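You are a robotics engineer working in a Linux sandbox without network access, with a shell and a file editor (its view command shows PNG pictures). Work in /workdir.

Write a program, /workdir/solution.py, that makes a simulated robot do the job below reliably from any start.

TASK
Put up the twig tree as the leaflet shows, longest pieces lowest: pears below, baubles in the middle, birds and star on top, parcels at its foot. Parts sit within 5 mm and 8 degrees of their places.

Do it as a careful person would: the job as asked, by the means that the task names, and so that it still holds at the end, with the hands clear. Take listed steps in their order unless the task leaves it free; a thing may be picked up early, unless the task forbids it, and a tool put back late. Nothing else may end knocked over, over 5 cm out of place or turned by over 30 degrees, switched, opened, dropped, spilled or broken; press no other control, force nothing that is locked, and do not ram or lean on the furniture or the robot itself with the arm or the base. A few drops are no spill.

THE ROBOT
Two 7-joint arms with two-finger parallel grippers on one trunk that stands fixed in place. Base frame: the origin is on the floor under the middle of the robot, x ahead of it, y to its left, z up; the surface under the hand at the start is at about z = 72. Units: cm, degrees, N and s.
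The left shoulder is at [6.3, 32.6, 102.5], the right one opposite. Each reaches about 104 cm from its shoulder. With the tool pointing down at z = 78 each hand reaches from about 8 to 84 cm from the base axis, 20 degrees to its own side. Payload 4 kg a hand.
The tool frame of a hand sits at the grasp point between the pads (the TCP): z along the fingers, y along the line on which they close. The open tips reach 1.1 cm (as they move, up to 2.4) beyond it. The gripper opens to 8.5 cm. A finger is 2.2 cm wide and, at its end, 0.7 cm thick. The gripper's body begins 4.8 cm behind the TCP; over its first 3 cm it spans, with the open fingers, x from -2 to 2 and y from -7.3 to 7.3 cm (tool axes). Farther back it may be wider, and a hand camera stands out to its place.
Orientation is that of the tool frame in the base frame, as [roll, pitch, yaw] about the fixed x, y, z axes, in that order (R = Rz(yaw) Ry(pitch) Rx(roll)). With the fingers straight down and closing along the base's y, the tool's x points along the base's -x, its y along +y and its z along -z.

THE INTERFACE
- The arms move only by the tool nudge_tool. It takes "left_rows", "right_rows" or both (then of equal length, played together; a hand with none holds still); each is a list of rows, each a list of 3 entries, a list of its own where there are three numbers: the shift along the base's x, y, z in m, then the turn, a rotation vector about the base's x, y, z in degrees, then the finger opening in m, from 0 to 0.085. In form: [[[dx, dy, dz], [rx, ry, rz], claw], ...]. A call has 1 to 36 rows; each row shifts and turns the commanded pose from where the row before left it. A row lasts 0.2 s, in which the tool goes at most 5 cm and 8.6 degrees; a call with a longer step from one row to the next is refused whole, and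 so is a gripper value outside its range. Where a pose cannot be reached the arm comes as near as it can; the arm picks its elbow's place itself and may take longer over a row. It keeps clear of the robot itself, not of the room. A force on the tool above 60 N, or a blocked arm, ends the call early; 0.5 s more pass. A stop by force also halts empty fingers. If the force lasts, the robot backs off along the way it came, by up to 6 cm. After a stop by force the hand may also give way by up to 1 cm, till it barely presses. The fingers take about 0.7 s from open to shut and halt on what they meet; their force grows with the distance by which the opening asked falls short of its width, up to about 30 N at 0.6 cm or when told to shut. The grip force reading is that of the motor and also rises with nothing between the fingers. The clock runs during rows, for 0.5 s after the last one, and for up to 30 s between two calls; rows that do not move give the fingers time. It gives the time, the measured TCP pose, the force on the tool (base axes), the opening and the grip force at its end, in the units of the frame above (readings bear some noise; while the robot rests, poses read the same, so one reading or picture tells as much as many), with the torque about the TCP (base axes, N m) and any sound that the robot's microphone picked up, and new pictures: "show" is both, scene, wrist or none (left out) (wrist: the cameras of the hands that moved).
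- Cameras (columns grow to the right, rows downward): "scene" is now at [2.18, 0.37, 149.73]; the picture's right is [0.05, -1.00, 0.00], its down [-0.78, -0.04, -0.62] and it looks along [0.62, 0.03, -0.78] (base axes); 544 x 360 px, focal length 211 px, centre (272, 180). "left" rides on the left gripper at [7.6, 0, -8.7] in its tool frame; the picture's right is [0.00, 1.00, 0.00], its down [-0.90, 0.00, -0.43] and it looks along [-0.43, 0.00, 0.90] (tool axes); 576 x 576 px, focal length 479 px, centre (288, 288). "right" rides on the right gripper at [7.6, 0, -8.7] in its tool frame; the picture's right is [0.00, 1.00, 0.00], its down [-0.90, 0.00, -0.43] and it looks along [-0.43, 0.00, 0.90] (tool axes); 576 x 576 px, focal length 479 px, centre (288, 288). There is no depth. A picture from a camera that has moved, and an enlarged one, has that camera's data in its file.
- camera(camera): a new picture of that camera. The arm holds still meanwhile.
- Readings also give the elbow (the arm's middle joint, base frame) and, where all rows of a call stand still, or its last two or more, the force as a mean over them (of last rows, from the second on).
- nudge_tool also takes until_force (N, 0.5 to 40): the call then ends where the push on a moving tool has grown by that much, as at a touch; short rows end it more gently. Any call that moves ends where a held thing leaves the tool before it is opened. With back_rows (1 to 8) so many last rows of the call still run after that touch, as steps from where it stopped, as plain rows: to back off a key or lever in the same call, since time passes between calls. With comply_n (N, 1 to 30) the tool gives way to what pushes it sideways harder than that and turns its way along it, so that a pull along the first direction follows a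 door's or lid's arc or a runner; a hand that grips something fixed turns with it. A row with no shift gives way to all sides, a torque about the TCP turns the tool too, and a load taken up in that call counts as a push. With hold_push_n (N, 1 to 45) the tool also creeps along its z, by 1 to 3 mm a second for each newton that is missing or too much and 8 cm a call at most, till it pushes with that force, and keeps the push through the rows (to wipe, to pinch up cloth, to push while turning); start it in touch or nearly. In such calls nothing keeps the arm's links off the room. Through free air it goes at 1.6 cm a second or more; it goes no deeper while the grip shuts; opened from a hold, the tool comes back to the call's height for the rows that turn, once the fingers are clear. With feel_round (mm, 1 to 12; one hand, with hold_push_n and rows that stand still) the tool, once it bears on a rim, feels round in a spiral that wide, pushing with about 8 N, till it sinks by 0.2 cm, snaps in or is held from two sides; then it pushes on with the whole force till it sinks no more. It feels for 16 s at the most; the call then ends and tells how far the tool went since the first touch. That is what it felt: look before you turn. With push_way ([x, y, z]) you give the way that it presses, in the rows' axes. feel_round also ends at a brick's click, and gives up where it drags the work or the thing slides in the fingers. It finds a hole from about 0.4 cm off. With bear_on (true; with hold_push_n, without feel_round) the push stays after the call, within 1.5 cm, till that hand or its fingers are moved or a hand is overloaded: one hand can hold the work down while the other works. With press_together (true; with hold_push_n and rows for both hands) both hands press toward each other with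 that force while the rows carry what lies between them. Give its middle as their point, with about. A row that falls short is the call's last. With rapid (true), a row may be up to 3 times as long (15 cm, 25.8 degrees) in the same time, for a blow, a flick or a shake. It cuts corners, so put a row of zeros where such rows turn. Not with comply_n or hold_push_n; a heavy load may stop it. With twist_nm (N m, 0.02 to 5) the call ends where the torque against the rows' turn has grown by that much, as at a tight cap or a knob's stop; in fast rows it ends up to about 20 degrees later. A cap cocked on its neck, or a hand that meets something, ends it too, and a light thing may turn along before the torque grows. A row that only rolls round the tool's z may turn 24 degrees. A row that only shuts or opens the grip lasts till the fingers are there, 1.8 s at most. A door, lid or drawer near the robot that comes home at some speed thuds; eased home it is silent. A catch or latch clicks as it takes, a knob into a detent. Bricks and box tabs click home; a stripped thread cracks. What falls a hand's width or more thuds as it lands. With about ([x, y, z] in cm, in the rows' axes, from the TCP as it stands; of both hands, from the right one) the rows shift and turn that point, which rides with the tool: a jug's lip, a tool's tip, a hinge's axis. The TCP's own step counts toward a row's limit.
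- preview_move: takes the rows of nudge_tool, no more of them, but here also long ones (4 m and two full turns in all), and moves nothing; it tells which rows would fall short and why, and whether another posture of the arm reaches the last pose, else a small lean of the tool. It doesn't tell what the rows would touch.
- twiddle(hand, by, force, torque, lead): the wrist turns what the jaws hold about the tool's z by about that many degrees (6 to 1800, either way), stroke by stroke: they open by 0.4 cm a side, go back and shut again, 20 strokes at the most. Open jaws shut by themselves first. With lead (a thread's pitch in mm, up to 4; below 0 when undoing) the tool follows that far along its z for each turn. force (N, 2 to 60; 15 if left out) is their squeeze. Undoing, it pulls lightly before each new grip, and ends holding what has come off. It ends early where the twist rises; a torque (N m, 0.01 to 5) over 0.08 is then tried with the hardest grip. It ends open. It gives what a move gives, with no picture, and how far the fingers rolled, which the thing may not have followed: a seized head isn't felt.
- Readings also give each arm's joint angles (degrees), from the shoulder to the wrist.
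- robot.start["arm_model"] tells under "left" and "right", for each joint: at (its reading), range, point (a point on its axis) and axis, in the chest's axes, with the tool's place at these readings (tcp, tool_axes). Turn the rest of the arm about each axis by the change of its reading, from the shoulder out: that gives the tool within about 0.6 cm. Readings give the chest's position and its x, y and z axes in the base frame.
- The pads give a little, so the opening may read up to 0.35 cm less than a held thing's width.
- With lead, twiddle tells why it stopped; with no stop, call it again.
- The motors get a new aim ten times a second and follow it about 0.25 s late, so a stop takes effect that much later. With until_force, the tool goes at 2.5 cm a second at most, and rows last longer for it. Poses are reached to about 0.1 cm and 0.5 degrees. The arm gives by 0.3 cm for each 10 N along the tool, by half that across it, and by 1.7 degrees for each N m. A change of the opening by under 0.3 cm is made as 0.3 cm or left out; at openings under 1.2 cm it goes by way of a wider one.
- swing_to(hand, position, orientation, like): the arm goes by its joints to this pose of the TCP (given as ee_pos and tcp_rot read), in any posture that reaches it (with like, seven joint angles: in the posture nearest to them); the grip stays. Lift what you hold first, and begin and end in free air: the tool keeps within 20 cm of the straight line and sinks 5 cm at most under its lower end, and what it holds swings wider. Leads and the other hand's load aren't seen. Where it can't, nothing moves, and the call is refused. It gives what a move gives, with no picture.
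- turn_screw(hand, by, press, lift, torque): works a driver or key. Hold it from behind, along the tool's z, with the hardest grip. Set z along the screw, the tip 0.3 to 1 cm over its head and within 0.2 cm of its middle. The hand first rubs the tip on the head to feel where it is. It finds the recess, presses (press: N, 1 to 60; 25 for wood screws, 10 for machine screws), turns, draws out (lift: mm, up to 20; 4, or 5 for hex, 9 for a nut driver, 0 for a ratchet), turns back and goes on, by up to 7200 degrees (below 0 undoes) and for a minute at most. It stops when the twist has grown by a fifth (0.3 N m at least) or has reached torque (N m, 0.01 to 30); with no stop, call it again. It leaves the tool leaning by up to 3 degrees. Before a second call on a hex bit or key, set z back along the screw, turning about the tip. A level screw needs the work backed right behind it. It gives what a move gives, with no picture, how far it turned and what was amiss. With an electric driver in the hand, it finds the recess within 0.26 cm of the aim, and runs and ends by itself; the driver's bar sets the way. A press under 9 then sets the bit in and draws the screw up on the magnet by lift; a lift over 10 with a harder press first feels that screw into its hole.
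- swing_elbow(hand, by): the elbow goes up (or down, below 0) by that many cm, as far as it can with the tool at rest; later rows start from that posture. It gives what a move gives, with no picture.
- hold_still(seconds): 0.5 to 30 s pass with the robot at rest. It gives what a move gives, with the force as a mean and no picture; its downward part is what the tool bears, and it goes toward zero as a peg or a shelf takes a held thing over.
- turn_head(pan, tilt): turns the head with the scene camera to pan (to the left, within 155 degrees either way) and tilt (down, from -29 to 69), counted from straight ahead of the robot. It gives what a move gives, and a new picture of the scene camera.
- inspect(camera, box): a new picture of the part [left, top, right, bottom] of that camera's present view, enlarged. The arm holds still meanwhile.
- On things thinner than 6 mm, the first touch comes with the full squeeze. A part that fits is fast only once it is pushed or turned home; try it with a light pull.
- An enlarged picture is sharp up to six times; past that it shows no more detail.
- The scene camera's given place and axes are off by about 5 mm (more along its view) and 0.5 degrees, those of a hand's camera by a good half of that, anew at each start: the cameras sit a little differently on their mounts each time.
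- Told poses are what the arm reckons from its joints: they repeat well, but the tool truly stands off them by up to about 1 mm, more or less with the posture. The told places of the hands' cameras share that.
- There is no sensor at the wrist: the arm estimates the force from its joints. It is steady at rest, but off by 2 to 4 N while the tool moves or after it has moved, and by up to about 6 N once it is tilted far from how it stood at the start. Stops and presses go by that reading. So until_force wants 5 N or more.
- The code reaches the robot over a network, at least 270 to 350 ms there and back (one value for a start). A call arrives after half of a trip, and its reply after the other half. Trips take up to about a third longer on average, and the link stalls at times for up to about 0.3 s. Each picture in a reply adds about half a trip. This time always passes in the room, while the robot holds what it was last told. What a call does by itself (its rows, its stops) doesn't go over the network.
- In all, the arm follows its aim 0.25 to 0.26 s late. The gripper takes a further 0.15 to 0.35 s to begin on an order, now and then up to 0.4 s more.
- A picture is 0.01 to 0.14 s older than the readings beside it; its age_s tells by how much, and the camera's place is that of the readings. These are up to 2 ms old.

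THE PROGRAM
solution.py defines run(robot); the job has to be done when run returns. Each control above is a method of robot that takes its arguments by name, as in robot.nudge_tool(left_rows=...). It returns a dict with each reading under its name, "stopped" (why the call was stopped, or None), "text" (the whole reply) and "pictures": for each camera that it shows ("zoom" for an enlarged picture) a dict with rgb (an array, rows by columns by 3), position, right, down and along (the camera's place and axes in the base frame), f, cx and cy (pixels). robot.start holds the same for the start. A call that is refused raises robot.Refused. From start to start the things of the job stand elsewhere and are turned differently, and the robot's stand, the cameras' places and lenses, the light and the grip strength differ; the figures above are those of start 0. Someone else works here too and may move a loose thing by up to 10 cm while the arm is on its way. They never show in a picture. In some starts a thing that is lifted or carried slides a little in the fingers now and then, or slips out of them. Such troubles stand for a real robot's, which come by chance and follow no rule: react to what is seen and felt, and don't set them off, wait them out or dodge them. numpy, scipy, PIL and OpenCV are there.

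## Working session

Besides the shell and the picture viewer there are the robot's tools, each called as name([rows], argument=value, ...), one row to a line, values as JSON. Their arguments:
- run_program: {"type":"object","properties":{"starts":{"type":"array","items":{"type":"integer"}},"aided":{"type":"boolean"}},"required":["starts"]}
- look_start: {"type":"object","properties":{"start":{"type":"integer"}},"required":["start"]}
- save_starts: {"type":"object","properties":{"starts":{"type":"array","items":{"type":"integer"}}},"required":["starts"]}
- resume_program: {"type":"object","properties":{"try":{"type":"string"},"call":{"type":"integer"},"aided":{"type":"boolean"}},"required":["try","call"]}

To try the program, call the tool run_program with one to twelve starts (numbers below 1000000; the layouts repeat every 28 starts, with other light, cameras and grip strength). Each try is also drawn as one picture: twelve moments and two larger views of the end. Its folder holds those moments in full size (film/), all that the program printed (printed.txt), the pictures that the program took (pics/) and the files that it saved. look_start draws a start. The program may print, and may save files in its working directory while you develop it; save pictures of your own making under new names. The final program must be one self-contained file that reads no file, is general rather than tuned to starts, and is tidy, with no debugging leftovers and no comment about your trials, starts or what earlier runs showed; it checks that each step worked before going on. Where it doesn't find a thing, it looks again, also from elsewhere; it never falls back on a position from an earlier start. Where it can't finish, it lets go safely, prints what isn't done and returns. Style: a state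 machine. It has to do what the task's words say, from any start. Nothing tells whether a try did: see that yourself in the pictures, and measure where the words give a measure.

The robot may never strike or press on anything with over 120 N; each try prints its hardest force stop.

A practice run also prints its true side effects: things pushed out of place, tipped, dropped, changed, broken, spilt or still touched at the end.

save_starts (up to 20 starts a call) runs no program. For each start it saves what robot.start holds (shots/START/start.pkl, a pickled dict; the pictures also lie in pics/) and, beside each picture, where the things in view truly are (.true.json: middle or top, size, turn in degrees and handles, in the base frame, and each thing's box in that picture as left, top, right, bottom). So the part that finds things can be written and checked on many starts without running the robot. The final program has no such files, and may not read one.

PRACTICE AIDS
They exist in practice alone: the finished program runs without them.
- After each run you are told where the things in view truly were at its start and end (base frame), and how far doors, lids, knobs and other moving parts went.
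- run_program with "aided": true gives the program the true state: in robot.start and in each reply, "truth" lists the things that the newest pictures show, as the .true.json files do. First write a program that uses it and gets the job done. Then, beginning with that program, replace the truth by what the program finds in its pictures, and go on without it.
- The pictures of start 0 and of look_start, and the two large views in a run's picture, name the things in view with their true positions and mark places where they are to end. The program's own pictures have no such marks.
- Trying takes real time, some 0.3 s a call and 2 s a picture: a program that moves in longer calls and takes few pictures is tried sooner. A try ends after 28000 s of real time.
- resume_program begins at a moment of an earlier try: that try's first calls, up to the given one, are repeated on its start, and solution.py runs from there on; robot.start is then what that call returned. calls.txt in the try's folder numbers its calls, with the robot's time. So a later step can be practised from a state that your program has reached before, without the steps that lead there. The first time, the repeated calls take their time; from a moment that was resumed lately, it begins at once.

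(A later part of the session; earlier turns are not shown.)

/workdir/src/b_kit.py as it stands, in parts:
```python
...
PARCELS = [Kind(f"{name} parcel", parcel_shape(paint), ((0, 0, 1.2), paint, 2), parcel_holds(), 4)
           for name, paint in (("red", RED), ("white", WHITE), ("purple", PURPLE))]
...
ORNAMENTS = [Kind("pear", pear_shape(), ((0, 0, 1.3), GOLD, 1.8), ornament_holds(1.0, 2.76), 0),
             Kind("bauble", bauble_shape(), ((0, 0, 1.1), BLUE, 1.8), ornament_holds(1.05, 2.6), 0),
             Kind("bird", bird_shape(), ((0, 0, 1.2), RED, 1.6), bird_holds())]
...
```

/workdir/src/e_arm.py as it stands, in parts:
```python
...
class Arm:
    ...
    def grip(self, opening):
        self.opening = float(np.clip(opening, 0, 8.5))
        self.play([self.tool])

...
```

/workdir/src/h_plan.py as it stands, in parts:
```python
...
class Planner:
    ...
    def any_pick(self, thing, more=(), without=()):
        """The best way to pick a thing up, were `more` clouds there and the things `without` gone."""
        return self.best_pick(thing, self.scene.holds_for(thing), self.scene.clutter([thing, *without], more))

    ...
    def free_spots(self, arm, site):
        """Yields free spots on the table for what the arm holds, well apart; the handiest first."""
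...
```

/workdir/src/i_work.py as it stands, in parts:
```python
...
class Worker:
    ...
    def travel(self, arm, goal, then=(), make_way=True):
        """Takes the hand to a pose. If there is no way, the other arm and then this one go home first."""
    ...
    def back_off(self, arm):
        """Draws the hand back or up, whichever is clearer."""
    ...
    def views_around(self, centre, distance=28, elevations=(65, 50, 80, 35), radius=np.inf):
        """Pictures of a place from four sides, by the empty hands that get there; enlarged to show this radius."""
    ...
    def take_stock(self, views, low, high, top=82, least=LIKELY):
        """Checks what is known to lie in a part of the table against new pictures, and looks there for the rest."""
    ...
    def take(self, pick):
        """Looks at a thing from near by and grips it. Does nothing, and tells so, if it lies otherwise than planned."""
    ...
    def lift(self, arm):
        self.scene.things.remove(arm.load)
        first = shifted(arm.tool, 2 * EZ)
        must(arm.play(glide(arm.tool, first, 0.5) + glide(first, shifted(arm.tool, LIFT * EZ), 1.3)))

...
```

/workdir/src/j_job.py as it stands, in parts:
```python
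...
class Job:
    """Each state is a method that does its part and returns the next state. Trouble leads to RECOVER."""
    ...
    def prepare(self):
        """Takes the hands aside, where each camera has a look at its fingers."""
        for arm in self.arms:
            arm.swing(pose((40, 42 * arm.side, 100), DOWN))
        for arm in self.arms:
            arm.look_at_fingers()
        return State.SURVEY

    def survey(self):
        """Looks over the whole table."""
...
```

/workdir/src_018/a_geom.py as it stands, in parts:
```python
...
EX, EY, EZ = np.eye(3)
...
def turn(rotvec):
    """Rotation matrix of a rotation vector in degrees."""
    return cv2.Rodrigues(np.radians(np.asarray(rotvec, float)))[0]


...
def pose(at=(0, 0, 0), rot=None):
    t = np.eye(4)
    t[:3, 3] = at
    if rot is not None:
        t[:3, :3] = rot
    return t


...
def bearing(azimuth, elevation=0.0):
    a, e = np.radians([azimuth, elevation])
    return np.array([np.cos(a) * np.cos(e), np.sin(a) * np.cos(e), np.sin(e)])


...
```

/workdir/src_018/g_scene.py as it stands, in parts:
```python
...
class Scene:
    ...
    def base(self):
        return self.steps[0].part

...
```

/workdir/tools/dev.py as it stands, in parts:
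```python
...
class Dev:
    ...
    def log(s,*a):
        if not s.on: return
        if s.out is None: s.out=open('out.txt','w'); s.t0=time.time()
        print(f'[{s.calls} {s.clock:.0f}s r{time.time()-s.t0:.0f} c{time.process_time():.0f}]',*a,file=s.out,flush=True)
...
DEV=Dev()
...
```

```bash
cd /workdir; for f in runs/0{18,19,20,21,22,23}*/out.txt; do grep -n -B3 -A6 "left the tool" $f | grep -v "^--" | cut -c1-230 | sed "s|^|$(basename $(dirname $f)) |" | grep -E "TROUBLE|found|==" | head -6; done | cut -c1-260; cat tools/lg.sh; head -c 1500 runs/023_start75/calls.txt
```

```text
018_start43 226:[267 589s r886 c93] !! TROUBLE a move was stopped: stopped in row 7 (left hand): the held thing left the tool; the commanded pose is now the measured one 
018_start43 227-[267 589s r886 c93] == RECOVER medium trunk piece
018_start43 228-[269 592s r890 c93] == LOOK_AGAIN medium trunk piece
018_start43 293-[339 751s r1119 c106] == CARRY 
018_start43 294-[339 751s r1119 c106] == PUT_DOWN 
018_start43 297:[341 753s r1122 c107] !! TROUBLE a move was stopped: stopped in row 1 (left hand): the held thing left the tool; the commanded pose is now the measured one 
018_start45 358-[371 1142s r2061 c480] == PUT_DOWN medium branch
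018_start45 362:[376 1154s r2083 c481] !! TROUBLE a move was stopped: stopped in row 13 (left hand): the held thing left the tool; the commanded pose is now the measured one 
018_start45 363-[376 1154s r2083 c481] == RECOVER medium branch
018_start45 364-[378 1158s r2088 c481] == LOOK_AGAIN medium branch
018_start46 437-[479 988s r1535 c92] == CARRY bauble
018_start46 438-[479 988s r1535 c92] == SEAT bauble
018_start46 440:[480 989s r1537 c92] !! TROUBLE a move was stopped: stopped in row 1 (right hand): the held thing left the tool; the commanded pose is now the measured one 
018_start46 441-[480 989s r1537 c92] == RECOVER bauble
018_start46 442-[482 993s r1543 c92] == LOOK_AGAIN bauble
018_start46 680-[756 1360s r2401 c138] == CARRY bauble
021_start50 100:[137 310s r462 c96] !! TROUBLE a move was stopped: stopped in row 6 (left hand): the held thing left the tool; the commanded pose is now the measured one 
021_start50 101-[137 310s r462 c96] == RECOVER 
021_start50 102-[139 313s r466 c96] == LOOK_AGAIN 
021_start50 572-[616 1488s r1742 c344] == CARRY bauble
021_start50 573-[616 1488s r1742 c344] == SEAT bauble
021_start50 576:[619 1497s r1752 c344] !! TROUBLE a move was stopped: stopped in row 5 (right hand): the held thing left the tool; the commanded pose is now the measured one 
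021_start53 463-[516 1196s r1245 c154] == CARRY bird
021_start53 464-[516 1196s r1245 c154] == SEAT bird
021_start53 466:[517 1197s r1246 c154] !! TROUBLE a move was stopped: stopped in row 1 (right hand): the held thing left the tool; the commanded pose is now the measured one 
021_start53 467-[517 1197s r1246 c154] == RECOVER bird
021_start53 468-[519 1200s r1249 c154] == LOOK_AGAIN bird
022_start59 305-[352 804s r1038 c101] !! TROUBLE the fingers missed the short branch 
022_start59 306-[352 804s r1038 c101] == RECOVER short branch
022_start59 307-[353 807s r1040 c101] == CHOOSE short branch
022_start59 309-[353 807s r1043 c103] == REARRANGE short branch
022_start59 342-[385 925s r1262 c168] == CARRY short branch
022_start59 343-[385 925s r1262 c169] == SEAT short branch
022_start61 362-[402 910s r1111 c100] == CARRY 
022_start61 363-[402 910s r1111 c100] == PUT_DOWN 
022_start61 366:[404 943s r1261 c158] !! TROUBLE a move was stopped: stopped in row 6 (left hand): the held thing left the tool; the commanded pose is now the measured one 
022_start61 367-[404 943s r1261 c158] == RECOVER 
022_start61 368-[406 947s r1264 c158] == LOOK_AGAIN 
023_start75 145:[172 400s r714 c74] !! TROUBLE a move was stopped: stopped in row 7 (right hand): the held thing left the tool; the commanded pose is now the measured one 
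023_start75 146-[172 400s r714 c74] == RECOVER long trunk piece
023_start75 147-[174 404s r718 c74] == LOOK_AGAIN long trunk piece
023_start75 513-[546 1193s r1772 c164] == CARRY bird
023_start75 514-[546 1193s r1772 c164] == SEAT bird
023_start75 517:[548 1201s r1788 c164] !! TROUBLE a move was stopped: stopped in row 14 (right hand): the held thing left the tool; the commanded pose is now the measured one 
023_start98 202-[230 535s r953 c144] == CARRY medium trunk piece
023_start98 203-[230 535s r953 c144] == SEAT medium trunk piece
023_start98 205:[231 536s r955 c144] !! TROUBLE a move was stopped: stopped in row 4 (left hand): the held thing left the tool; the commanded pose is now the measured one 
023_start98 206-[231 536s r955 c144] == RECOVER medium trunk piece
023_start98 207-[233 540s r957 c144] == LOOK_AGAIN medium trunk piece
# lg.sh run from to : compact log between call numbers
awk -v a=$2 -v b=$3 '{n=substr($1,2)+0; if(n>=a&&n<=b) print}' runs/$1/out.txt | grep -v -E "${4:-drive|stopped:}" | sed -E 's/ [0-9]+s r[0-9]+ c[0-9]+\]/]/; s/array\(//g; s/\)+//g; s/\(//g; s/ +/ /g; s/np.float64//g; s/; the commanded.*(\[[^[]*\] \[[^[]*\])$/ \1/; s/the force on the tool changed by as much as was asked/FORCE/; s/\[ /[/g; s/ ,/,/g' | cut -c1-230
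1 4.2 s swing_to
2 20.1 s swing_to
3 21.7 s nudge_tool
4 22.0 s camera
5 23.9 s nudge_tool
6 25.5 s nudge_tool
7 25.8 s camera
8 27.8 s nudge_tool
9 29.6 s swing_elbow
10 37.2 s nudge_tool
11 39.8 s swing_elbow
12 41.1 s nudge_tool
13 41.4 s camera
14 43.4 s nudge_tool
15 43.7 s camera
16 45.9 s nudge_tool
17 46.2 s camera
18 47.8 s nudge_tool
19 48.1 s camera
20 50.3 s nudge_tool
21 50.6 s camera
22 52.6 s nudge_tool
23 52.9 s camera
24 54.4 s nudge_tool
25 54.7 s camera
26 56.7 s nudge_tool
27 57.0 s camera
28 59.0 s nudge_tool
29 59.4 s camera
30 61.1 s nudge_tool
31 61.4 s camera
32 64.2 s nudge_tool
33 64.5 s camera
34 66.5 s nudge_tool
35 66.8 s camera
36 69.0 s swing_elbow
37 77.3 s nudge_tool
38 79.5 s swing_elbow
39 81.2 s swing_elbow
40 85.5 s nudge_tool
41 87.6 s swing_elbow
42 91.8 s nudge_tool
43 92.1 s camera
44 94.3 s nudge_tool
45 94.6 s camera
46 96.8 s nudge_tool
47 97.1 s camera
48 98.7 s nudge_tool
49 99.0 s camera
50 101.2 s nudge_tool
51 101.5 s camera
52 103.5 s nudge_tool
53 103.8 s camera
54 105.7 s nudge_tool
55 106.0 s camera
56 108.0 s nudge_tool
57 108.3 s camera
58 110.3 s nudge_tool
59 110.6 s camera
60 112.4 s nudge_tool
61 112.8 s camera
62 114.8 s nudge_tool
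63 115.1 s camera
64 117.1 s nudge_tool
65 117.4 s camera
66 129.3 s nudge_tool
67 132.1 s swing_elbow
68 136.5 s nudge_tool
69 136.8 s camera
70 139.9 s nudge_tool
71 140.3 s camera
72 148.1 s nudge_tool
73 148.4 s camera
74 151.2 s nudge_tool
75 151.6 s camera
76 153.6 s nudge_tool
77 1
```

```bash
cd /workdir; cat tools/dev.py; grep -h -B1 "TROUBLE.*left the tool" runs/0{18,19,20,21,22,23}*/out.txt | grep -v TROUBLE | cut -c1-260; for r in 018_start43 018_start45 018_start46 021_start50 021_start53 022_start61 023_start75 023_start98; do echo $r; grep -E "TROUBLE.*left the tool|found \[" runs/$r/out.txt | grep -A1 "left the tool" | grep found | cut -c1-200; done
```

```text
import pickle,time,traceback
np.set_printoptions(precision=2,suppress=True,linewidth=200)
def show(T): return np.r_[T[:3,3],turn_vector(T[:3,:3])]
class Dev:
    def __init__(s): s.out=None; s.n=0; s.clock=0; s.calls=0; s.on=True
    def log(s,*a):
        if not s.on: return
        if s.out is None: s.out=open('out.txt','w'); s.t0=time.time()
        print(f'[{s.calls} {s.clock:.0f}s r{time.time()-s.t0:.0f} c{time.process_time():.0f}]',*a,file=s.out,flush=True)
    def dump(s,rec):
        if not s.on: return
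        with open('log.pkl','ab') as f: pickle.dump(rec,f)
    def view(s,v):
        v.n=s.n; s.n+=1; a=v.hand
        s.dump(('view',v.n,dict(call=s.calls,hand=a.name,told=v.told,mount=a.mount,offset=a.offset,f=v.f,centre=v.centre,tool=a.tool,width=a.width,otool=a.other.tool,owidth=a.other.width,ojoints=a.other.joints,joints=a.joints,jpg=cv2.imencode('.png',v.rgb)[1] if KEEP else None)))
KEEP=True
DEV=Dev()
_call=Arm.call
def _logged(self,control,**kw):
    r=_call(self,control,**kw); DEV.calls+=1; DEV.clock=r.get('clock',DEV.clock); DEV.reply=r
    if r.get('stopped'): DEV.log('  stopped:',self.name,r['stopped'],self.force)
    for l in r.get('text','').split('\n'):
        if 'sound' in l.lower() or 'short' in l.lower(): DEV.log('  text:',l[:200])
    return r
Arm.call=_logged
_locate=locate
def _name(shape):
    for k in set(PARTS+RACKS+[BASE,LEAFLET]):
        if k.shape is shape: return k.name
def locate(bodies,others=(),loose=(),sweep=3.0):
    rec=dict(call=DEV.calls,bodies=[(_name(b.shape),b.first,b.sway,b.pivot,[v.n for v in b.views]) for b in bodies],others=[(_name(s),p) for s,p in others],loose=[v.n for v in loose],cams={v.n:v.pose for b in bodies for v in b.views})
    t=time.process_time(); _locate(bodies,others,loose,sweep); rec['out']=[(b.pose,b.score) for b in bodies]; rec['outcams']={v.n:v.pose for b in bodies for v in b.views}; DEV.dump(('locate',DEV.calls,rec))
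    f=lambda a:'['+' '.join(f'{x:.2f}'.replace('0.','.') for x in a[:3])+' '+' '.join(f'{x:.1f}' for x in a[3:])+']'
    DEV.log('loc',f'{time.process_time()-t:.1f}s',*[f"| {_name(b.shape)} "+' '.join(f'v{v.n}:{h.mean():.2f}/{len(h)}' for v,h in b.hits.items())+' '+f(show(inv(b.first)@b.pose)) for b in bodies],*['cam'+f(show(inv(rec['cams'][v.n])@v.pose)) for v in loose[:1]])
[267 589s r886 c93]   stopped: left stopped in row 7 (left hand): the held thing left the tool; the commanded pose is now the measured one [-1.5 -0.6 -0.8]
--
[341 753s r1122 c107]   stopped: left stopped in row 1 (left hand): the held thing left the tool; the commanded pose is now the measured one [-1.8  1.   2.4]
--
[359 790s r1176 c112]   stopped: left stopped in row 10 (left hand): the held thing left the tool; the commanded pose is now the measured one [0.2 0.3 3.6]
--
[376 1154s r2083 c481]   stopped: left stopped in row 13 (left hand): the held thing left the tool; the commanded pose is now the measured one [ 0.2 -1.4 -0.2]
--
[480 989s r1537 c92]   stopped: left stopped in row 1 (right hand): the held thing left the tool; the commanded pose is now the measured one [-1.2 -2.6 -0.8]
--
[758 1374s r2419 c138]   stopped: right stopped in row 15 (right hand): the held thing left the tool; the commanded pose is now the measured one [-0.9  0.1  0. ]
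--
[137 310s r462 c96]   stopped: left stopped in row 6 (left hand): the held thing left the tool; the commanded pose is now the measured one [ 0.  -1.1 -1.8]
--
[619 1497s r1752 c344]   stopped: right stopped in row 5 (right hand): the held thing left the tool; the commanded pose is now the measured one [-1.5  0.4  1.7]
--
[517 1197s r1246 c154]   stopped: right stopped in row 1 (right hand): the held thing left the tool; the commanded pose is now the measured one [ 0.4  0.6 -3.2]
--
[387 929s r1266 c169]   stopped: right stopped in row 4 (right hand): the held thing left the tool; the commanded pose is now the measured one [-1.4 -1.5 -0.9]
--
[404 943s r1261 c158]   stopped: left stopped in row 6 (left hand): the held thing left the tool; the commanded pose is now the measured one [0.3 1.6 0.8]
--
[172 400s r714 c74]   stopped: right stopped in row 7 (right hand): the held thing left the tool; the commanded pose is now the measured one [-0.1 -0.8  0.9]
--
[548 1201s r1788 c164]   stopped: right stopped in row 14 (right hand): the held thing left the tool; the commanded pose is now the measured one [-1.3 -1.   0.1]
--
[231 536s r955 c144]   stopped: left stopped in row 4 (left hand): the held thing left the tool; the commanded pose is now the measured one [ 0.5  0.5 -0.9]
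018_start43
[280 618s r926 c94] found [('medium trunk piece', np.float64(0.69), array([35.91, -8.02, 73.6 ]))] of 1
[352 773s r1154 c110] found [('medium branch', np.float64(0.66), array([53.24, 29.6 , 74.01]))] of 1
[369 803s r1198 c116] found [('medium branch', np.float64(0.51), array([46.62, 41.96, 72.71]))] of 1
018_start45
[388 1172s r2113 c483] found [('medium branch', np.float64(0.52), array([39.1 , 41.09, 72.69]))] of 1
018_start46
[491 1009s r1575 c94] found [('bauble', np.float64(0.8), array([ 62.72, -31.61,  72.05]))] of 1
[776 1422s r2487 c143] found [('bauble', np.float64(0.81), array([ 45.34, -16.29,  72.1 ]))] of 1
021_start50
[150 334s r492 c100] found [('long branch', np.float64(0.46), array([45.28, 23.  , 73.54]))] of 1
[627 1514s r1769 c346] found [('bauble', np.float64(0.79), array([ 77.52, -25.96,  72.49]))] of 1
021_start53
[528 1211s r1270 c156] found [('bird', np.float64(0.76), array([ 48.03, -17.86,  73.33]))] of 1
022_start61
[414 959s r1283 c162] found [('short branch', np.float64(0.6), array([68.59, 25.96, 75.19]))] of 1
023_start75
[183 417s r745 c77] found [('long trunk piece', np.float64(0.73), array([ 71.9 , -15.49,  74.21]))] of 1
[559 1218s r1807 c166] found [] of 1
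023_start98
[243 562s r984 c147] found [('medium trunk piece', np.float64(0.64), array([ 45.35, -10.57,  73.53]))] of 1
```

```bash
cd /workdir; bash tools/lg.sh 023_start75 540 560 NOTHING | cut -c1-220; tail -5 runs/023_start75/printed.txt; ls runs/023_start75; cat tools/build.py
```

```text
[541] == VERIFY bird
[541] loc 0.1s | bird v207:0.84/93 v208:0.90/72 [.04 -.03 .04 0.3 0.8 0.2] | short branch v207:0.63/35 v208:0.84/89 [.01 .04 .12 0.6 0.8 0.5] cam[.01 -.02 -.01 0.0 0.0 0.0]
[541] SITS bird [-0.06 -0.02 0.02 0.23 1.16 -0.11]
[541] == CHOOSE bird
[541] options [0.2]
[541] == PICK_UP bird
[541] pick bird [61.49 -32.87 72. ] 0.2 right 2.1 3.5 [-0.02 -0.26 -0.97]
[542] drive right 9 0.07003526884977203, 0.08926650078026577 [-7. 54.5 -34.4 76.4 45.6 68.4 -132.2] 29
[543] loc 0.0s | bird v209:0.91/82 [.04 -.09 -.02 -0.0 0.0 -1.2]
[545] grip right bird 2.1 2.08 [-1.8 -0.1 2.2]
[546] == CARRY bird
[546] == SEAT bird
[547] drive left 13 0.07419673602754343, 0.30011623204867144 [-90.2 27.2 -80.4 97.2 26.3 71.3 -84.1] 35
[548] stopped: right stopped in row 14 right hand: the held thing left the tool; the commanded pose is now the measured one [-1.3 -1. 0.1]
[548] !! TROUBLE a move was stopped: stopped in row 14 right hand: the held thing left the tool; the commanded pose is now the measured one 
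[548] == RECOVER bird
[550] == LOOK_AGAIN bird
[551] drive right 13 0.1583480129224991, 0.39335521445552 [-9. 38.1 -55.3 115.4 78.9 56.7 -57.7] 33
[553] drive right 4 0.09364820287472882, 0.2794590317673232 [-10.4 54.2 -64. 78.8 59.7 82.8 -8.4] 50
[555] drive right 6 0.11557213542250652, 0.20199076886762068 [-33.4 67.1 -73. 61.1 40.1 84.5 4.2] 66
[558] drive right 8 0.024758986641893375, 0.2536990916358758 [-62.9 78.1 -84.8 89.8 42.1 59.3 59.1] 79
[559] loc 0.1s | trunk holder v213:0.78/187 v211:0.97/171 v210:0.97/153 v212:0.92/173 [.09 -.00 -.07 -0.1 0.1 -0.0]
[559] found [] of 1
[559] == CHOOSE bird
[559] == SURVEY bird
[560] drive right 21 0.13743062152908742, 0.412056208117859 [-75.7 13.9 -50. 97.7 7.7 66. -65.6] 14
Not in place: bird.
calls.txt
film
film.png
log.pkl
out.txt
pics
printed.txt
solution.py
"""python3 tools/build.py [final] [extra files...] -> solution.py"""
import sys,glob,re
args=sys.argv[1:]; final='final' in args; args=[a for a in args if a!='final']
text=''.join(open(f).read().rstrip('\n')+'\n\n\n' for f in sorted(glob.glob('/workdir/src/[a-z]_*.py')))
if final: text=''.join(l for l in text.splitlines(True) if not l.rstrip().endswith('#D'))
else: text+=open('/workdir/tools/dev.py').read()+'\n'+''.join(open(a).read()+'\n' for a in args)
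text=text.rstrip('\n')+'\n'
compile(text,'solution.py','exec'); open('/workdir/solution.py','w').write(text); print(len(text.splitlines()),'lines')
```

```bash
cd /workdir; cat src/h_plan.py
```

```text
# ---------------------------------------------------------------------------
# Choosing holds, meeting places, viewpoints and free spots. Costs are in no unit; inf means "not possible".
# ---------------------------------------------------------------------------

STANDOFF, LIFT, BASE_RADIUS = 7.0, 4.5, 8.2


def ranked(costs, surcharge, limit=6000):
    """Yields (cost, index), the cheapest first. The slow surcharge is worked out only where it may matter."""
    waiting = []
    for k in np.argsort(costs)[:min(limit, np.isfinite(costs).sum())]:
        while waiting and waiting[0][0] <= costs[k]:
            yield heapq.heappop(waiting)
        total = costs[k] + surcharge(k)
        if np.isfinite(total):
            heapq.heappush(waiting, (total, k))
    yield from sorted(waiting)


def shortfall(room, least, plenty, weight):
    """The cost of having less than plenty of room."""
    return np.where(room < least, np.inf, weight * np.maximum(plenty - room, 0) / (plenty - least))


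def poise(arm, tools):
    """The cost of the arm's posture at these poses and a little way back from them."""
    ease = np.minimum(arm.ease(tools), arm.ease(backed(tools, STANDOFF)))
    tilt = np.degrees(np.arccos(np.clip(-tools[..., 2, 2], -1, 1)))
    across = arm.side * backed(tools, WRIST_TO_TCP / 2)[..., 1, 3]
    return shortfall(ease, 1, 18, 2.0) + (tilt / 50) ** 2 + shortfall(across, -42, -12, 1.5)


def arm_crowding(arm, tools, clutter):
    return shortfall(min(clutter.arm_room(arm.spine(tool)) for tool in tools), 1.5, 4, 1.0)


class Berths:
    """How an arm can have its hand on a thing in a given place, by each of some holds."""

    def __init__(self, arm, kind, place, holds, clutter, dislike):
        self.arm, self.kind, self.place, self.holds, self.clutter, self._best = arm, kind, place, holds, clutter, {}
        self.tools = place @ kind.twins @ np.array([hold.tool for hold in holds])[:, None]
        self.costs = np.zeros(self.tools.shape[:2])
        sizes = np.array([(hold.width, hold.gape) for hold in holds])
        spots = (place @ kind.twins @ np.array([(*hold.spot, 1) for hold in holds])[:, None, :, None])[..., :3, 0]
        for size in np.unique(sizes, axis=0):
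            group = (sizes == size).all(1)
            self.tools[group] = lifted_clear(self.tools[group], *size, TABLE + 0.15)
            self.costs[group] = shortfall(cover(self.tools[group], spots[group], size[0]), 0.12, 0.6, 2.0)
        possible = np.isfinite(self.costs)
        self.costs[possible] += poise(arm, self.tools[possible]) + dislike(arm, self.tools[possible])
        self.bounds = self.costs.min(1)

    def crowding(self, tool, hold):
        cost, hand = 0.0, gripper(hold.gape)
        for passed, weight in ((tool, 0.8), (backed(tool, 1), 1.0), (backed(tool, 3), 0.5),
                               (shifted(tool, LIFT / 2 * EZ), 0.5), (shifted(tool, LIFT * EZ), 0.5),
                               (backed(tool, STANDOFF), 0.5)):
            cost += shortfall(self.clutter.room(hand, passed, table=False), 0.12, 0.8, weight)
            if np.isinf(cost):
                return cost
        return cost + arm_crowding(self.arm, [tool, backed(tool, STANDOFF)], self.clutter)

    def best(self, k):
        """The least cost for a hold, and the hold as it then is in the place's frame."""
        if k not in self._best:
            options = ranked(self.costs[k], lambda twin: self.crowding(self.tools[k, twin], self.holds[k]))
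            cost, twin = next(options, (np.inf, 0))
            hold = self.holds[k].seen_from(self.kind.twins[twin])
            self._best[k] = cost, hold._replace(tool=inv(self.place) @ self.tools[k, twin])
        return self._best[k]


def good_holds(*berths):
    """Yields (cost, index) of the holds that serve at all of these berths, the best first."""
    def surcharge(k):
        extra = 0.0
        for berth in berths:
            extra += berth.best(k)[0] - berth.bounds[k] if np.isfinite(extra) else 0
        return extra

    return ranked(sum(berth.bounds for berth in berths) + [hold.cost for hold in berths[0].holds], surcharge)


class Pick(NamedTuple):
    cost: float
    arm: Arm = None
    thing: Thing = None
    hold: Hold = None


class Exchange(NamedTuple):
    """A hand-over: the holds of the giver and of the taker, and the thing's pose as they meet."""

    cost: float
    given: Hold = None
    taken: Hold = None
    place: np.ndarray = None


NO_PICK = Pick(np.inf)


def cheapest(options):
    return min(options, key=lambda option: option.cost, default=NO_PICK)


def off_line(points, a, b):
    """How far these points lie from the stretch between a and b, seen from above."""
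    points, a, b = points[..., :2], a[:2], b[:2]
    along = np.clip((points - a) @ (b - a) / max((b - a) @ (b - a), 1e-9), 0, 1)
    return np.linalg.norm(points - a - along[..., None] * (b - a), axis=-1)


class Planner:
    """Weighs the ways to do things in a scene. It dislikes the hand poses that have led to trouble."""

    def __init__(self, scene, arms):
        self.scene, self.arms, self.failed = scene, arms, []

    def dislike(self, arm, tools):
        cost = np.zeros(tools.shape[:-2])
        for failed_arm, tool in self.failed:
            if failed_arm is arm:
                near = np.linalg.norm(tools[..., :3, 3] - tool[:3, 3], axis=-1) < 8
                cost += 1.5 * near * ((tools[..., :3, :3] * tool[:3, :3]).sum((-1, -2)) > 2.8)
        return cost

    def berths(self, arm, kind, place, holds, clutter):
        return Berths(arm, kind, place, holds, clutter, self.dislike)

    def picks(self, arm, thing, holds, clutter, *further):
        """Yields the ways to pick a thing up by holds that also serve at the further berths."""
        start = self.berths(arm, thing.kind, thing.pose, holds, clutter)
        for cost, k in good_holds(start, *further):
            yield Pick(cost, arm, thing, start.best(k)[1])

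    def best_pick(self, thing, holds, clutter):
        return cheapest(next(self.picks(arm, thing, holds, clutter), NO_PICK) for arm in self.arms if holds)

    def any_pick(self, thing, more=(), without=()):
        """The best way to pick a thing up, were `more` clouds there and the things `without` gone."""
        return self.best_pick(thing, self.scene.holds_for(thing), self.scene.clutter([thing, *without], more))

    def hemming(self, part):
        """The loose things near a part, the nearest first, that have to go before it can be picked up."""
        apart = {thing: cdist(thing.cloud[0], part.cloud[0]).min() for thing in self.scene.loose if thing is not part}
        near = sorted((thing for thing in apart if apart[thing] < 9), key=apart.get)
        groups = (near[:k + 1] for k in range(len(near)))
        return next((group for group in groups if np.isfinite(self.any_pick(part, without=group).cost)), [])

    def makeshift_pick(self, thing):
        """For a thing in a tight spot: the best of many holds that differ a little from the usual ones from above."""
        ups = [(hold, thing.pose[2, :3] @ hold.tool[:3, :3]) for hold in self.scene.holds_for(thing)]
        usual = [hold for hold, up in ups if up[2] < -0.4 and abs(up[1]) < 0.5]
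        rng = np.random.default_rng(len(self.failed))
        holds = [hold.varied(rng) for hold in itertools.islice(itertools.cycle(usual), 15000)]
        return self.best_pick(thing, holds, self.scene.clutter())

    def pick_for(self, thing, step, more=()):
        """The best way to pick a thing up for a step: to seat it with the same hand, or else to hand it over."""
        kind, clutter = thing.kind, self.scene.clutter([thing], more)
        seats = {arm: self.berths(arm, kind, step.place, kind.firm_holds, clutter) for arm in self.arms}
        options = [next(self.picks(arm, thing, kind.firm_holds, clutter, seats[arm]), NO_PICK) for arm in self.arms]
        for arm in self.arms:
            if cheapest(options).cost > 5:
                picks = itertools.islice(self.picks(arm, thing, self.scene.holds_for(thing), clutter), 60)
                found = self.exchange(arm, kind, [pick.hold._replace(cost=pick.cost) for pick in picks],
                                      seats[arm.other], clutter)
                options.append(Pick(found.cost + 1, arm, thing, found.given))
        return cheapest(options)

    def berth(self, arm, place):
        """The cost of bringing what the arm holds to a place, and its hold as it then is in that place's frame."""
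        return self.berths(arm, arm.load.kind, place, [arm.hold], self.scene.clutter()).best(0)

    def handing(self, arm, step):
        """The best way to hand what the arm holds to the other, for a step."""
        clutter = self.scene.clutter()
        seat = self.berths(arm.other, step.kind, step.place, step.kind.firm_holds, clutter)
        return self.exchange(arm, step.kind, [arm.hold._replace(cost=0)], seat, clutter)

    def exchange(self, giver, kind, givens, seat, clutter):
        """The best hand-over from one of the given holds to one that serves at the seat."""
        @functools.cache
        def giving_hand(k):
            skins = [gripper(givens[k].width + more).skin(0.6) for more in (0, 0.6)]
            return Clutter([(apply(givens[k].tool, skin), 0.0) for skin in skins], free=True)

        def closeness(index):
            k, taken = pairs[index]
            passed = [(taken.width, 0)] + [(taken.gape, by) for by in (0, 2, 4)]
            rooms = (giving_hand(k).room(gripper(width), backed(taken.tool, by)) for width, by in passed)
            return shortfall(min(rooms), 0.17, 0.8, 1.5)

        takens = [seat.holds[k].seen_from(twin)._replace(cost=cost)
                  for cost, k in itertools.islice(good_holds(seat), 80 if givens else 0) for twin in kind.twins]
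        pairs = [(k, taken) for k, given in enumerate(givens) for taken in takens
                 if given.tool[:3, 2] @ taken.tool[:3, 2] < 0.45]
        costs = np.array([givens[k].cost + taken.cost for k, taken in pairs])
        options = [Exchange(np.inf)]
        for cost, index in itertools.islice(ranked(costs, closeness, 500), 10):
            given, taken = givens[pairs[index][0]], pairs[index][1]
            extra, place = self.meeting(giver, given, taken, clutter)
            options.append(Exchange(cost + extra / 2, given, taken, place))
            if extra < 3:
                break
        return cheapest(options)

    def meeting(self, giver, given, taken, clutter):
        """The cost and the pose of the best place for a thing between two hands with these holds."""
        def crowding(k):
            spines = [arm.spine(tools[k]) for arm, tools, _ in hands]
            cost = shortfall(cdist(*spines).min(), 16, 22, 1.0)
            for arm, tools, hold in hands:
                passed = [tools[k], backed(tools[k], STANDOFF)]
                cost += arm_crowding(arm, passed, clutter)
                cost += shortfall(min(clutter.room(gripper(hold.gape), tool) for tool in passed), 2.9, 3, 0)
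            return cost

        spots = np.random.default_rng(0).uniform((36, -25, 86), (58, 25, 104), (6000, 3))
        giving = np.tile(np.eye(4), (len(spots), 1, 1))
        giving[:, :3, :3], giving[:, :3, 3] = all_turns(len(spots)), spots
        giving = giving[giving[:, 1, 2] * giver.side < 0]
        hands = [(giver, giving, given), (giver.other, giving @ inv(given.tool) @ taken.tool, taken)]
        costs = sum(poise(arm, tools) + self.dislike(arm, tools) for arm, tools, _ in hands)
        costs += 0.04 * (giving[:, 2, 3] - 86) + shortfall(hands[1][1][:, 1, 2] * giver.side, 0, 0.3, 0.5)
        cost, k = next(ranked(costs, crowding, 200), (np.inf, 0))
        return cost, giving[k] @ inv(given.tool)

    def viewpoints(self, arm, points, eyes, costs):
        """Yields the tool's poses that show these points, above the fingers, from one of the eyes; the best first."""
        def surcharge(k):
            cost = shortfall(clutter.room(gripper(arm.width), tools[k]), 2.0, 3.0, 1.0)
            cost += arm_crowding(arm, [tools[k]], clutter)
            if np.isinf(cost):
                return cost
            return cost + shortfall(1 - hidden_from(cameras[k, :3, 3], points, solids).mean(), 0.3, 1.0, 4.0)

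        clutter = self.scene.clutter(more=arm.other.clouds())
        aimed_at = [thing for thing in self.scene.things if np.linalg.norm(thing.centre - points.mean(0)) < 0.1]
        solids = self.scene.solids(aimed_at) + arm.other.masks()
        rolls = np.array([yawed(roll) @ pose(rot=turn(EX * -8)) for roll in range(0, 360, 30)])
        cameras = np.array([pose(eye, frame(points.mean(0) - eye, EZ + 0.01 * EX)) for eye in eyes])
        cameras = (cameras[:, None] @ rolls).reshape(-1, 4, 4)
        tools = cameras @ inv(CAMERA)
        costs = np.repeat(costs, len(rolls)) + shortfall(arm.ease(tools), 6, 25, 1.5) + self.dislike(arm, tools)
        costs += 0.01 * np.linalg.norm(tools[:, :3, 3] - arm.tool[:3, 3], axis=1)
        costs += 0.15 * (3 - (tools[:, :3, :3] * arm.tool[:3, :3]).sum((1, 2)))
        return (tools[k] for _, k in ranked(costs, surcharge, 500))

    def in_the_way(self, site):
        """The things that the base would run into on its way to a site."""
        start = self.scene.base.pose[:3, 3]
        found = []
        for thing in self.scene.things:
            points = thing.cloud[0]
            passed, now = off_line(points, start, site), off_line(points, start, start)
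            if thing not in self.scene.tree and ((passed < BASE_RADIUS + 1) & (passed < now - 0.1)).any():
                found.append(thing)
        return found

    def site(self, stuck):
        """Where to build: within easy reach of both arms, and with little to clear away. `stuck` parts must stay."""
        def clearing(k):
            things = self.in_the_way(sites[k])
            if any(thing.kind.flat or thing in stuck for thing in things):
                return np.inf
            near = [thing for thing in self.scene.things if thing not in things + self.scene.tree
                    and off_line(thing.cloud[0], sites[k], sites[k]).min() < BASE_RADIUS + 3]
            return len(things) + 0.4 * len(near)

        moves = np.array([(x, y, 0) for x in range(-26, 1, 2) for y in range(-16, 17, 2)], float)
        sites = self.scene.base.pose[:3, 3] + moves
        reach = np.max([np.linalg.norm(sites[:, :2] - arm.shoulder[:2], axis=1) for arm in self.arms], axis=0)
        costs = 0.45 * np.maximum(reach - 62, 0) + moves.any(1) + 0.03 * np.linalg.norm(moves, axis=1)
        costs[moves.any(1) & (sites[:, 0] < 44)] = np.inf
        return sites[next(ranked(costs, clearing))[1]]

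    def haul(self, site):
        """The best hold to draw the base to a site by. Far out, the arm bears its weight only with the hand slanted."""
        base, clutter = self.scene.base, self.scene.clutter(self.scene.tree)
        options = []
        for arm in self.arms:
            wrists = [apply(base.pose @ hold.tool, (0, 0, -WRIST_TO_TCP)) for hold in BASE.holds]
            strains = np.maximum(np.linalg.norm(wrists - arm.shoulder, axis=1) - 52, 0) / 6
            holds = [hold._replace(cost=hold.cost + strain) for hold, strain in zip(BASE.holds, strains)]
            way = [self.berths(arm, BASE, shifted(base.pose, share * (site - base.pose[:3, 3])), holds, clutter)
                   for share in (0.33, 0.67, 1.0)]
            options.append(next(self.picks(arm, base, holds, clutter, *way), NO_PICK))
        return cheapest(options)

    def free_spots(self, arm, site):
        """Yields free spots on the table for what the arm holds, well apart; the handiest first."""
        scene, radius = self.scene, arm.load.kind.shape.radius
        spots = np.array([(x, y, TABLE) for x in range(34, 69, 2) for y in range(-50, 51, 2)], float)
        others = np.vstack([thing.cloud[0][::3, :2] for thing in scene.things])
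        free = np.minimum(cdist(spots[:, :2], others).min(1), table_margin(scene.table, spots) - 4) - radius
        aside = off_line(spots, scene.base.pose[:3, 3], site) - BASE_RADIUS - radius
        costs = shortfall(free, 1.5, 5, 2.0) + shortfall(aside, 3, 10, 1.5)
        costs += shortfall(spots[:, 1] * arm.side, -30, 10, 1.3)
        costs += 0.08 * np.abs(spots[:, 0] - 46) + 0.01 * np.linalg.norm(spots - arm.load.centre, axis=1)
        while np.isfinite(costs.min()):
            spot = spots[costs.argmin()]
            yield spot
            costs[np.linalg.norm(spots - spot, axis=1) < 12] = np.inf

    def resting_place(self, arm, site):
        """The hold and the place on the table for what the arm holds, from where it will be easy to use:
        standing if it can, else lying steadily, else with the hand straight down."""
        def laid(rest, spot):
            place = shifted(rest, -apply(rest, kind.shape.centre))
            return shifted(place, spot + (0.03 - apply(place, kind.shape.points)[:, 2].min()) * EZ)

        def later_cost(place):
            return min((self.pick_for(Thing(kind, place), step, to_come).cost for step in steps), default=0)

        kind = arm.load.kind
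        steps = [step for step in self.scene.steps if step.kind is kind and not step.part]
        to_come = self.scene.clouds_to_come(steps[0].stage - 1) if steps else []
        standing, lying = [np.eye(4)] * (kind in SMALL), kind.rests + [arm.load.pose] * (not arm.load.upright)
        for rests in (standing, lying, [pose(rot=DOWN) @ inv(arm.hold.tool)]):
            best = (np.inf, None, None)
            for spot in itertools.islice(self.free_spots(arm, site), 4):
                places = [laid(yawed(yaw) @ rest, spot) for rest in rests for yaw in range(0, 360, 30)]
                options = sorted((self.berth(arm, place) + (place,) for place in places), key=lambda option: option[0])
                for cost, hold, place in options[:14]:
                    if np.isfinite(cost) and best[0] > 4:
                        total = cost / 3 + min(later_cost(place), 50)
                        best = (total, hold, place) if total < best[0] else best
                if best[0] < 9:
                    break
            if best[1]:
                return best[1:]
        raise Trouble(f"there is no free place for the {kind.name}")
```

```bash
cd /workdir; cat > tools/drop2.py <<'E'
def run(robot):
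    job=Job(robot); w=job.worker; sc=job.scene; rng=np.random.default_rng(int(robot.start['left_ee_pos'][0]*100))
    job.prepare(); job.survey()
    parts=[t for t in sc.loose if t.kind in ORNAMENTS]+[t for t in sc.loose if t.kind in PARCELS]+[t for t in sc.loose if t.kind.name=='star']
    queue=list(parts); done=0
    while queue and done<24:
        t=queue.pop(0)
        try:
            pick=job.planner.any_pick(t)
            if np.isinf(pick.cost): DEV.log('no pick',t.kind.name); continue
            if not w.take(pick): 
                pick=job.planner.any_pick(t)
                if not w.take(pick): continue
            arm=pick.arm; w.lift(arm); done+=1
            spots=list(itertools.islice(job.planner.free_spots(arm,sc.base.pose[:3,3]),5)); spot=min(spots,key=lambda s:abs(s[1])+2*abs(s[0]-55))
            h=rng.uniform(16,38); a=rng.uniform(0,360)
            tool=pose(spot+h*EZ,turn(bearing(a)*rng.uniform(0,35))@arm.tool[:3,:3])
            try: w.travel(arm,tool)
            except Trouble: w.travel(arm,pose(spot+h*EZ,arm.tool[:3,:3]))
            arm.grip(5); arm.load=None
            centre=spot+EZ
            wide=w.views_around(centre); before=list(sc.things)
            w.take_stock(wide,centre[:2]-22,centre[:2]+22)
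            new=[x for x in sc.things if x not in before and x.kind is t.kind]
            DEV.log('DROP',t.kind.name,round(h),spot,[(round(float(x.merit),2),x.pose[:3,3],round(float(np.linalg.norm(x.centre[:2]-spot[:2])),1)) for x in new])
            if not new: continue
            queue.append(new[0])
        except Trouble as e:
            DEV.log('!! TROUBLE',e)
            for a in w.arms:
                if a.load: a.grip(5); a.load=None
            if w.aim: w.back_off(w.aim[0])
E
python3 tools/build.py tools/drop2.py
```

```text
2865 lines
```

run_program(starts=[75,3], aided=true)

```text
start 75: the program ran to its end; ended at 1273 s after 532 calls; force stops 0; side effects: tw pear on the floor; tw pear on the floor; picture: runs/024_start75/film.png
truly, at the start (base frame, cm): tree base middle [71.3, 2.9, 74.6], turned -93.0 degrees; tiny parcel middle [45.9, -24.8, 73.2], turned -53.0 degrees; tiny parcel middle [38.3, -35.3, 73.2], turned 126.0 degrees; tiny parcel middle [62.9, -27.3, 73.2], turned 96.0 degrees; long trunk piece middle [71.9, -15.5, 76.6], turned -90.0 degrees; long branch middle [67.2, 17.9, 75.7], turned -90.0 degrees; tree pear middle [69.3, -26.0, 73.9], turned -75.0 degrees; long branch middle [71.5, 37.4, 73.1], turned 84.0 degrees; tree pear middle [72.7, -30.8, 73.9], turned -82.0 degrees; medium trunk piece middle [43.5, -5.5, 75.3], turned 73.0 degrees; medium branch middle [77.3, 29.0, 73.1], turned -169.0 degrees; tree bauble middle [82.3, -28.0, 73.2], turned -63.0 degrees; medium branch middle [55.2, 9.8, 72.9], turned -98.0 degrees; tree bauble middle [66.6, -39.1, 73.2], turned 167.0 degrees; short trunk piece middle [62.6, -11.0, 74.6], turned -48.0 degrees; short branch middle [46.4, 20.7, 73.1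], turned 144.0 degrees
truly, at the end (base frame, cm): tree base middle [71.3, 2.9, 74.6], turned -93.0 degrees; tiny parcel middle [60.5, 17.4, 73.2], turned 137.0 degrees; tiny parcel middle [42.4, 6.6, 73.2], turned -44.0 degrees; tiny parcel middle [32.8, -42.2, 73.2], turned -141.0 degrees; long branch middle [67.2, 17.9, 75.7], turned -90.0 degrees; long branch middle [71.5, 37.4, 73.1], turned 84.0 degrees; medium trunk piece middle [43.5, -5.5, 75.3], turned 73.0 degrees; medium branch middle [55.2, 9.8, 72.9], turned -98.0 degrees; tree bauble middle [52.6, -4.7, 73.1], turned -165.0 degrees; short branch middle [46.6, 20.8, 73.1], turned 140.0 degrees; tree star middle [57.5, -32.0, 72.7], turned 44.0 degrees; branch holder middle [67.2, 24.0, 73.2], turned -90.0 degrees; trunk holder middle [68.2, -15.5, 73.1], turned -90.0 degrees; twig tree leaflet middle [93.5, 0.7, 85.3], turned -91.0 degrees

start 3: the program crashed; ended at 720 s after 306 calls; force stops 0; side effects: tw parcel purple on the floor; tw pear is still touched; picture: runs/024_start3/film.png
truly, at the start (base frame, cm): tree base middle [47.3, -8.0, 74.6], turned -3.0 degrees; tiny parcel middle [43.7, -24.0, 73.2], turned 122.0 degrees; tiny parcel middle [68.4, -53.2, 73.2], turned -160.0 degrees; tiny parcel middle [54.7, -34.9, 73.2], turned 168.0 degrees; long trunk piece middle [71.9, -25.5, 76.6], turned -90.0 degrees; long branch middle [54.6, 5.3, 73.1], turned -15.0 degrees; tree pear middle [69.3, -36.5, 73.9], turned -101.0 degrees; long branch middle [55.6, 26.3, 73.1], turned 94.0 degrees; tree pear middle [70.3, -45.0, 73.9], turned 135.0 degrees; medium trunk piece middle [51.2, -26.7, 75.3], turned -91.0 degrees; medium branch middle [77.1, 5.1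, 72.9], turned 57.0 degrees; medium branch middle [57.5, -14.4, 73.3], turned 83.0 degrees; tree bauble middle [85.8, -40.8, 73.2], turned -58.0 degrees; short trunk piece middle [72.8, -15.1, 74.6], turned -20.0 degrees; short branch middle [43.6, 2.6, 73.1], turned -70.0 degrees; tree bird middle [73.9, -38.0, 73.4], turned -74.0 degrees
truly, at the end (base frame, cm): tree base middle [47.3, -8.0, 74.6], turned -3.0 degrees; tiny parcel middle [72.2, 47.9, 73.2], turned -108.0 degrees; tiny parcel middle [52.4, -44.2, 73.2], turned 44.0 degrees; long trunk piece middle [71.9, -25.5, 76.6], turned -90.0 degrees; long branch middle [54.7, 5.0, 73.1], turned -18.0 degrees; tree pear middle [54.4, -45.5, 73.0], turned 42.0 degrees; long branch middle [57.2, 27.4, 73.1], turned 129.0 degrees; tree pear middle [32.9, 48.2, 73.0], turned -17.0 degrees; medium trunk piece middle [51.2, -26.7, 75.3], turned -91.0 degrees; medium branch middle [77.1, 5.1, 72.9], turned 57.0 degrees; tree bauble middle [45.4, 3.1, 73.1], turned -149.0 degrees; medium branch middle [57.5, -14.4, 73.3], turned 83.0 degrees; tree bauble middle [58.6, 6.7, 73.2], turned -126.0 degrees; short trunk piece middle [72.8, -15.1, 74.6], turned -20.0 degrees; short branch middle [43.5, 2.3, 73.1], turned -71.0 degrees; tree bird middle [45.8, 30.4, 72.9], turned 39.0 degrees
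Traceback (most recent call last):
  File "solution.py", line 2847, in run
    arm=pick.arm; w.lift(arm); done+=1
                  ~~~~~~^^^^^
  File "solution.py", line 2378, in lift
    self.scene.things.remove(arm.load)
    ~~~~~~~~~~~~~~~~~~~~~~~~^^^^^^^^^^
ValueError: list.remove(x): x not in list
```

```bash
cd /workdir; python3 tools/build.py; for r in 024_start75 024_start3; do echo $r; grep -E "DROP|TROUBLE" runs/$r/out.txt | sed -E 's/array\(//g; s/ +/ /g' | cut -c1-170; done
```

```text
2832 lines
024_start75
[107 254s r207 c43] DROP bauble 29 [46. 4. 72.] []
[126 313s r255 c46] DROP bauble 33 [46. 4. 72.] [(0.79, [50.34, 2.39, 72.69]), 4.6)]
[141 343s r281 c49] DROP bird 31 [46. 10. 72.] []
[167 416s r341 c54] DROP bird 38 [46. 10. 72.] [(0.79, [38.66, 30.51, 72. ]), 21.8), (0.51, [68.86, -1.9 , 79. ]), 25.8)]
[186 457s r376 c58] DROP pear 21 [46. 10. 72.] [(0.72, [40.6 , 4.97, 73.79]), 5.7)]
[205 504s r412 c61] DROP pear 29 [ 54. -30. 72.] []
[224 540s r442 c63] DROP red parcel 31 [ 56. -32. 72.] [(0.41, [ 42.17, -33.75, 72. ]), 13.9)]
[241 571s r470 c68] DROP white parcel 17 [ 46. -14. 72.] [(0.74, [ 48.65, -14.83, 72. ]), 2.8)]
[256 601s r498 c72] DROP purple parcel 37 [52. -6. 72.] []
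[276 651s r539 c76] DROP star 38 [ 52. -28. 72.] [(0.74, [ 51.38, -25.36, 72.92]), 5.5)]
[293 694s r575 c81] DROP bauble 17 [52. -2. 72.] [(0.78, [50.62, -1.39, 72. ]), 1.5)]
[309 729s r603 c84] DROP bird 24 [58. 36. 72.] [(0.84, [68.39, 30.27, 73.45]), 10.6)]
[327 775s r640 c88] DROP pear 38 [46. 10. 72.] []
[350 840s r696 c94] DROP red parcel 36 [46. 6. 72.] [(0.84, [46.52, 5.82, 72. ]), 0.5)]
[367 885s r736 c100] DROP white parcel 27 [38. 2. 72.] [(0.62, [36.74, -4.52, 74.68]), 6.7)]
[383 918s r767 c102] DROP star 27 [ 58. -30. 72.] [(0.74, [ 60.66, -36.33, 72.9 ]), 8.8)]
[399 951s r796 c106] DROP bauble 32 [52. 0. 72.] [(0.85, [51.82, 0.28, 72. ]), 0.3)]
[414 978s r824 c112] DROP red parcel 23 [46. 10. 72.] [(0.82, [51.37, 1.21, 72. ]), 10.3)]
[436 1043s r873 c117] DROP white parcel 26 [46. 10. 72.] [(0.72, [51.02, 14.74, 72. ]), 6.9)]
[457 1095s r920 c126] DROP star 16 [42. 8. 72.] [(0.7, [43.77, 22.04, 72.91]), 16.7)]
[461 1115s r933 c126] !! TROUBLE the bauble is not where it was
[481 1165s r975 c132] DROP red parcel 23 [46. 6. 72.] [(0.67, [59.64, 18.29, 73.22]), 18.3)]
[497 1198s r1004 c136] DROP white parcel 38 [46. 10. 72.] [(0.78, [45.78, 10.55, 72. ]), 0.6)]
[516 1240s r1038 c138] DROP star 17 [ 58. -30. 72.] [(0.76, [ 59.54, -34.19, 72.9 ]), 2.1)]
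[532 1272s r1067 c142] DROP white parcel 18 [46. 10. 72.] [(0.49, [42.39, 6.64, 72. ]), 4.9)]
024_start3
[113 272s r217 c45] DROP bauble 21 [46. 12. 72.] [(0.7, [58.77, 7.58, 72.74]), 13.8)]
[128 305s r242 c50] DROP bird 32 [46. 14. 72.] [(0.42, [46.77, 30.45, 72.68]), 16.0)]
[143 340s r269 c57] DROP bauble 23 [46. 12. 72.] [(0.83, [42.87, 9.11, 72.88]), 5.2)]
[164 392s r305 c62] DROP bird 22 [46. 16. 72.] [(0.48, [52.63, 18.29, 72.59]), 7.5)]
[182 438s r334 c65] DROP pear 30 [44. 18. 72.] [(0.75, [47.36, 20.89, 73.79]), 2.8)]
[197 471s r354 c67] DROP pear 28 [ 58. -44. 72.] [(0.59, [ 54.01, -46.16, 72.22]), 4.0)]
[213 503s r377 c71] DROP red parcel 34 [38. 16. 72.] []
[228 533s r400 c76] DROP purple parcel 29 [ 58. -36. 72.] []
[243 564s r422 c80] DROP white parcel 29 [ 58. -36. 72.] [(0.51, [ 52.4 , -44.18, 72.01]), 9.9)]
[259 602s r447 c84] DROP star 28 [56. 50. 72.] [(0.7, [59.76, 47.07, 72.9 ]), 7.6)]
[261 608s r451 c84] !! TROUBLE the bird is not where it was
[279 647s r479 c90] DROP bauble 24 [46. 12. 72.] [(0.74, [45.1 , 2.67, 72.32]), 9.0)]
[281 655s r483 c91] !! TROUBLE the bird is not where it was
[302 706s r515 c95] DROP pear 25 [46. 14. 72.] []
```

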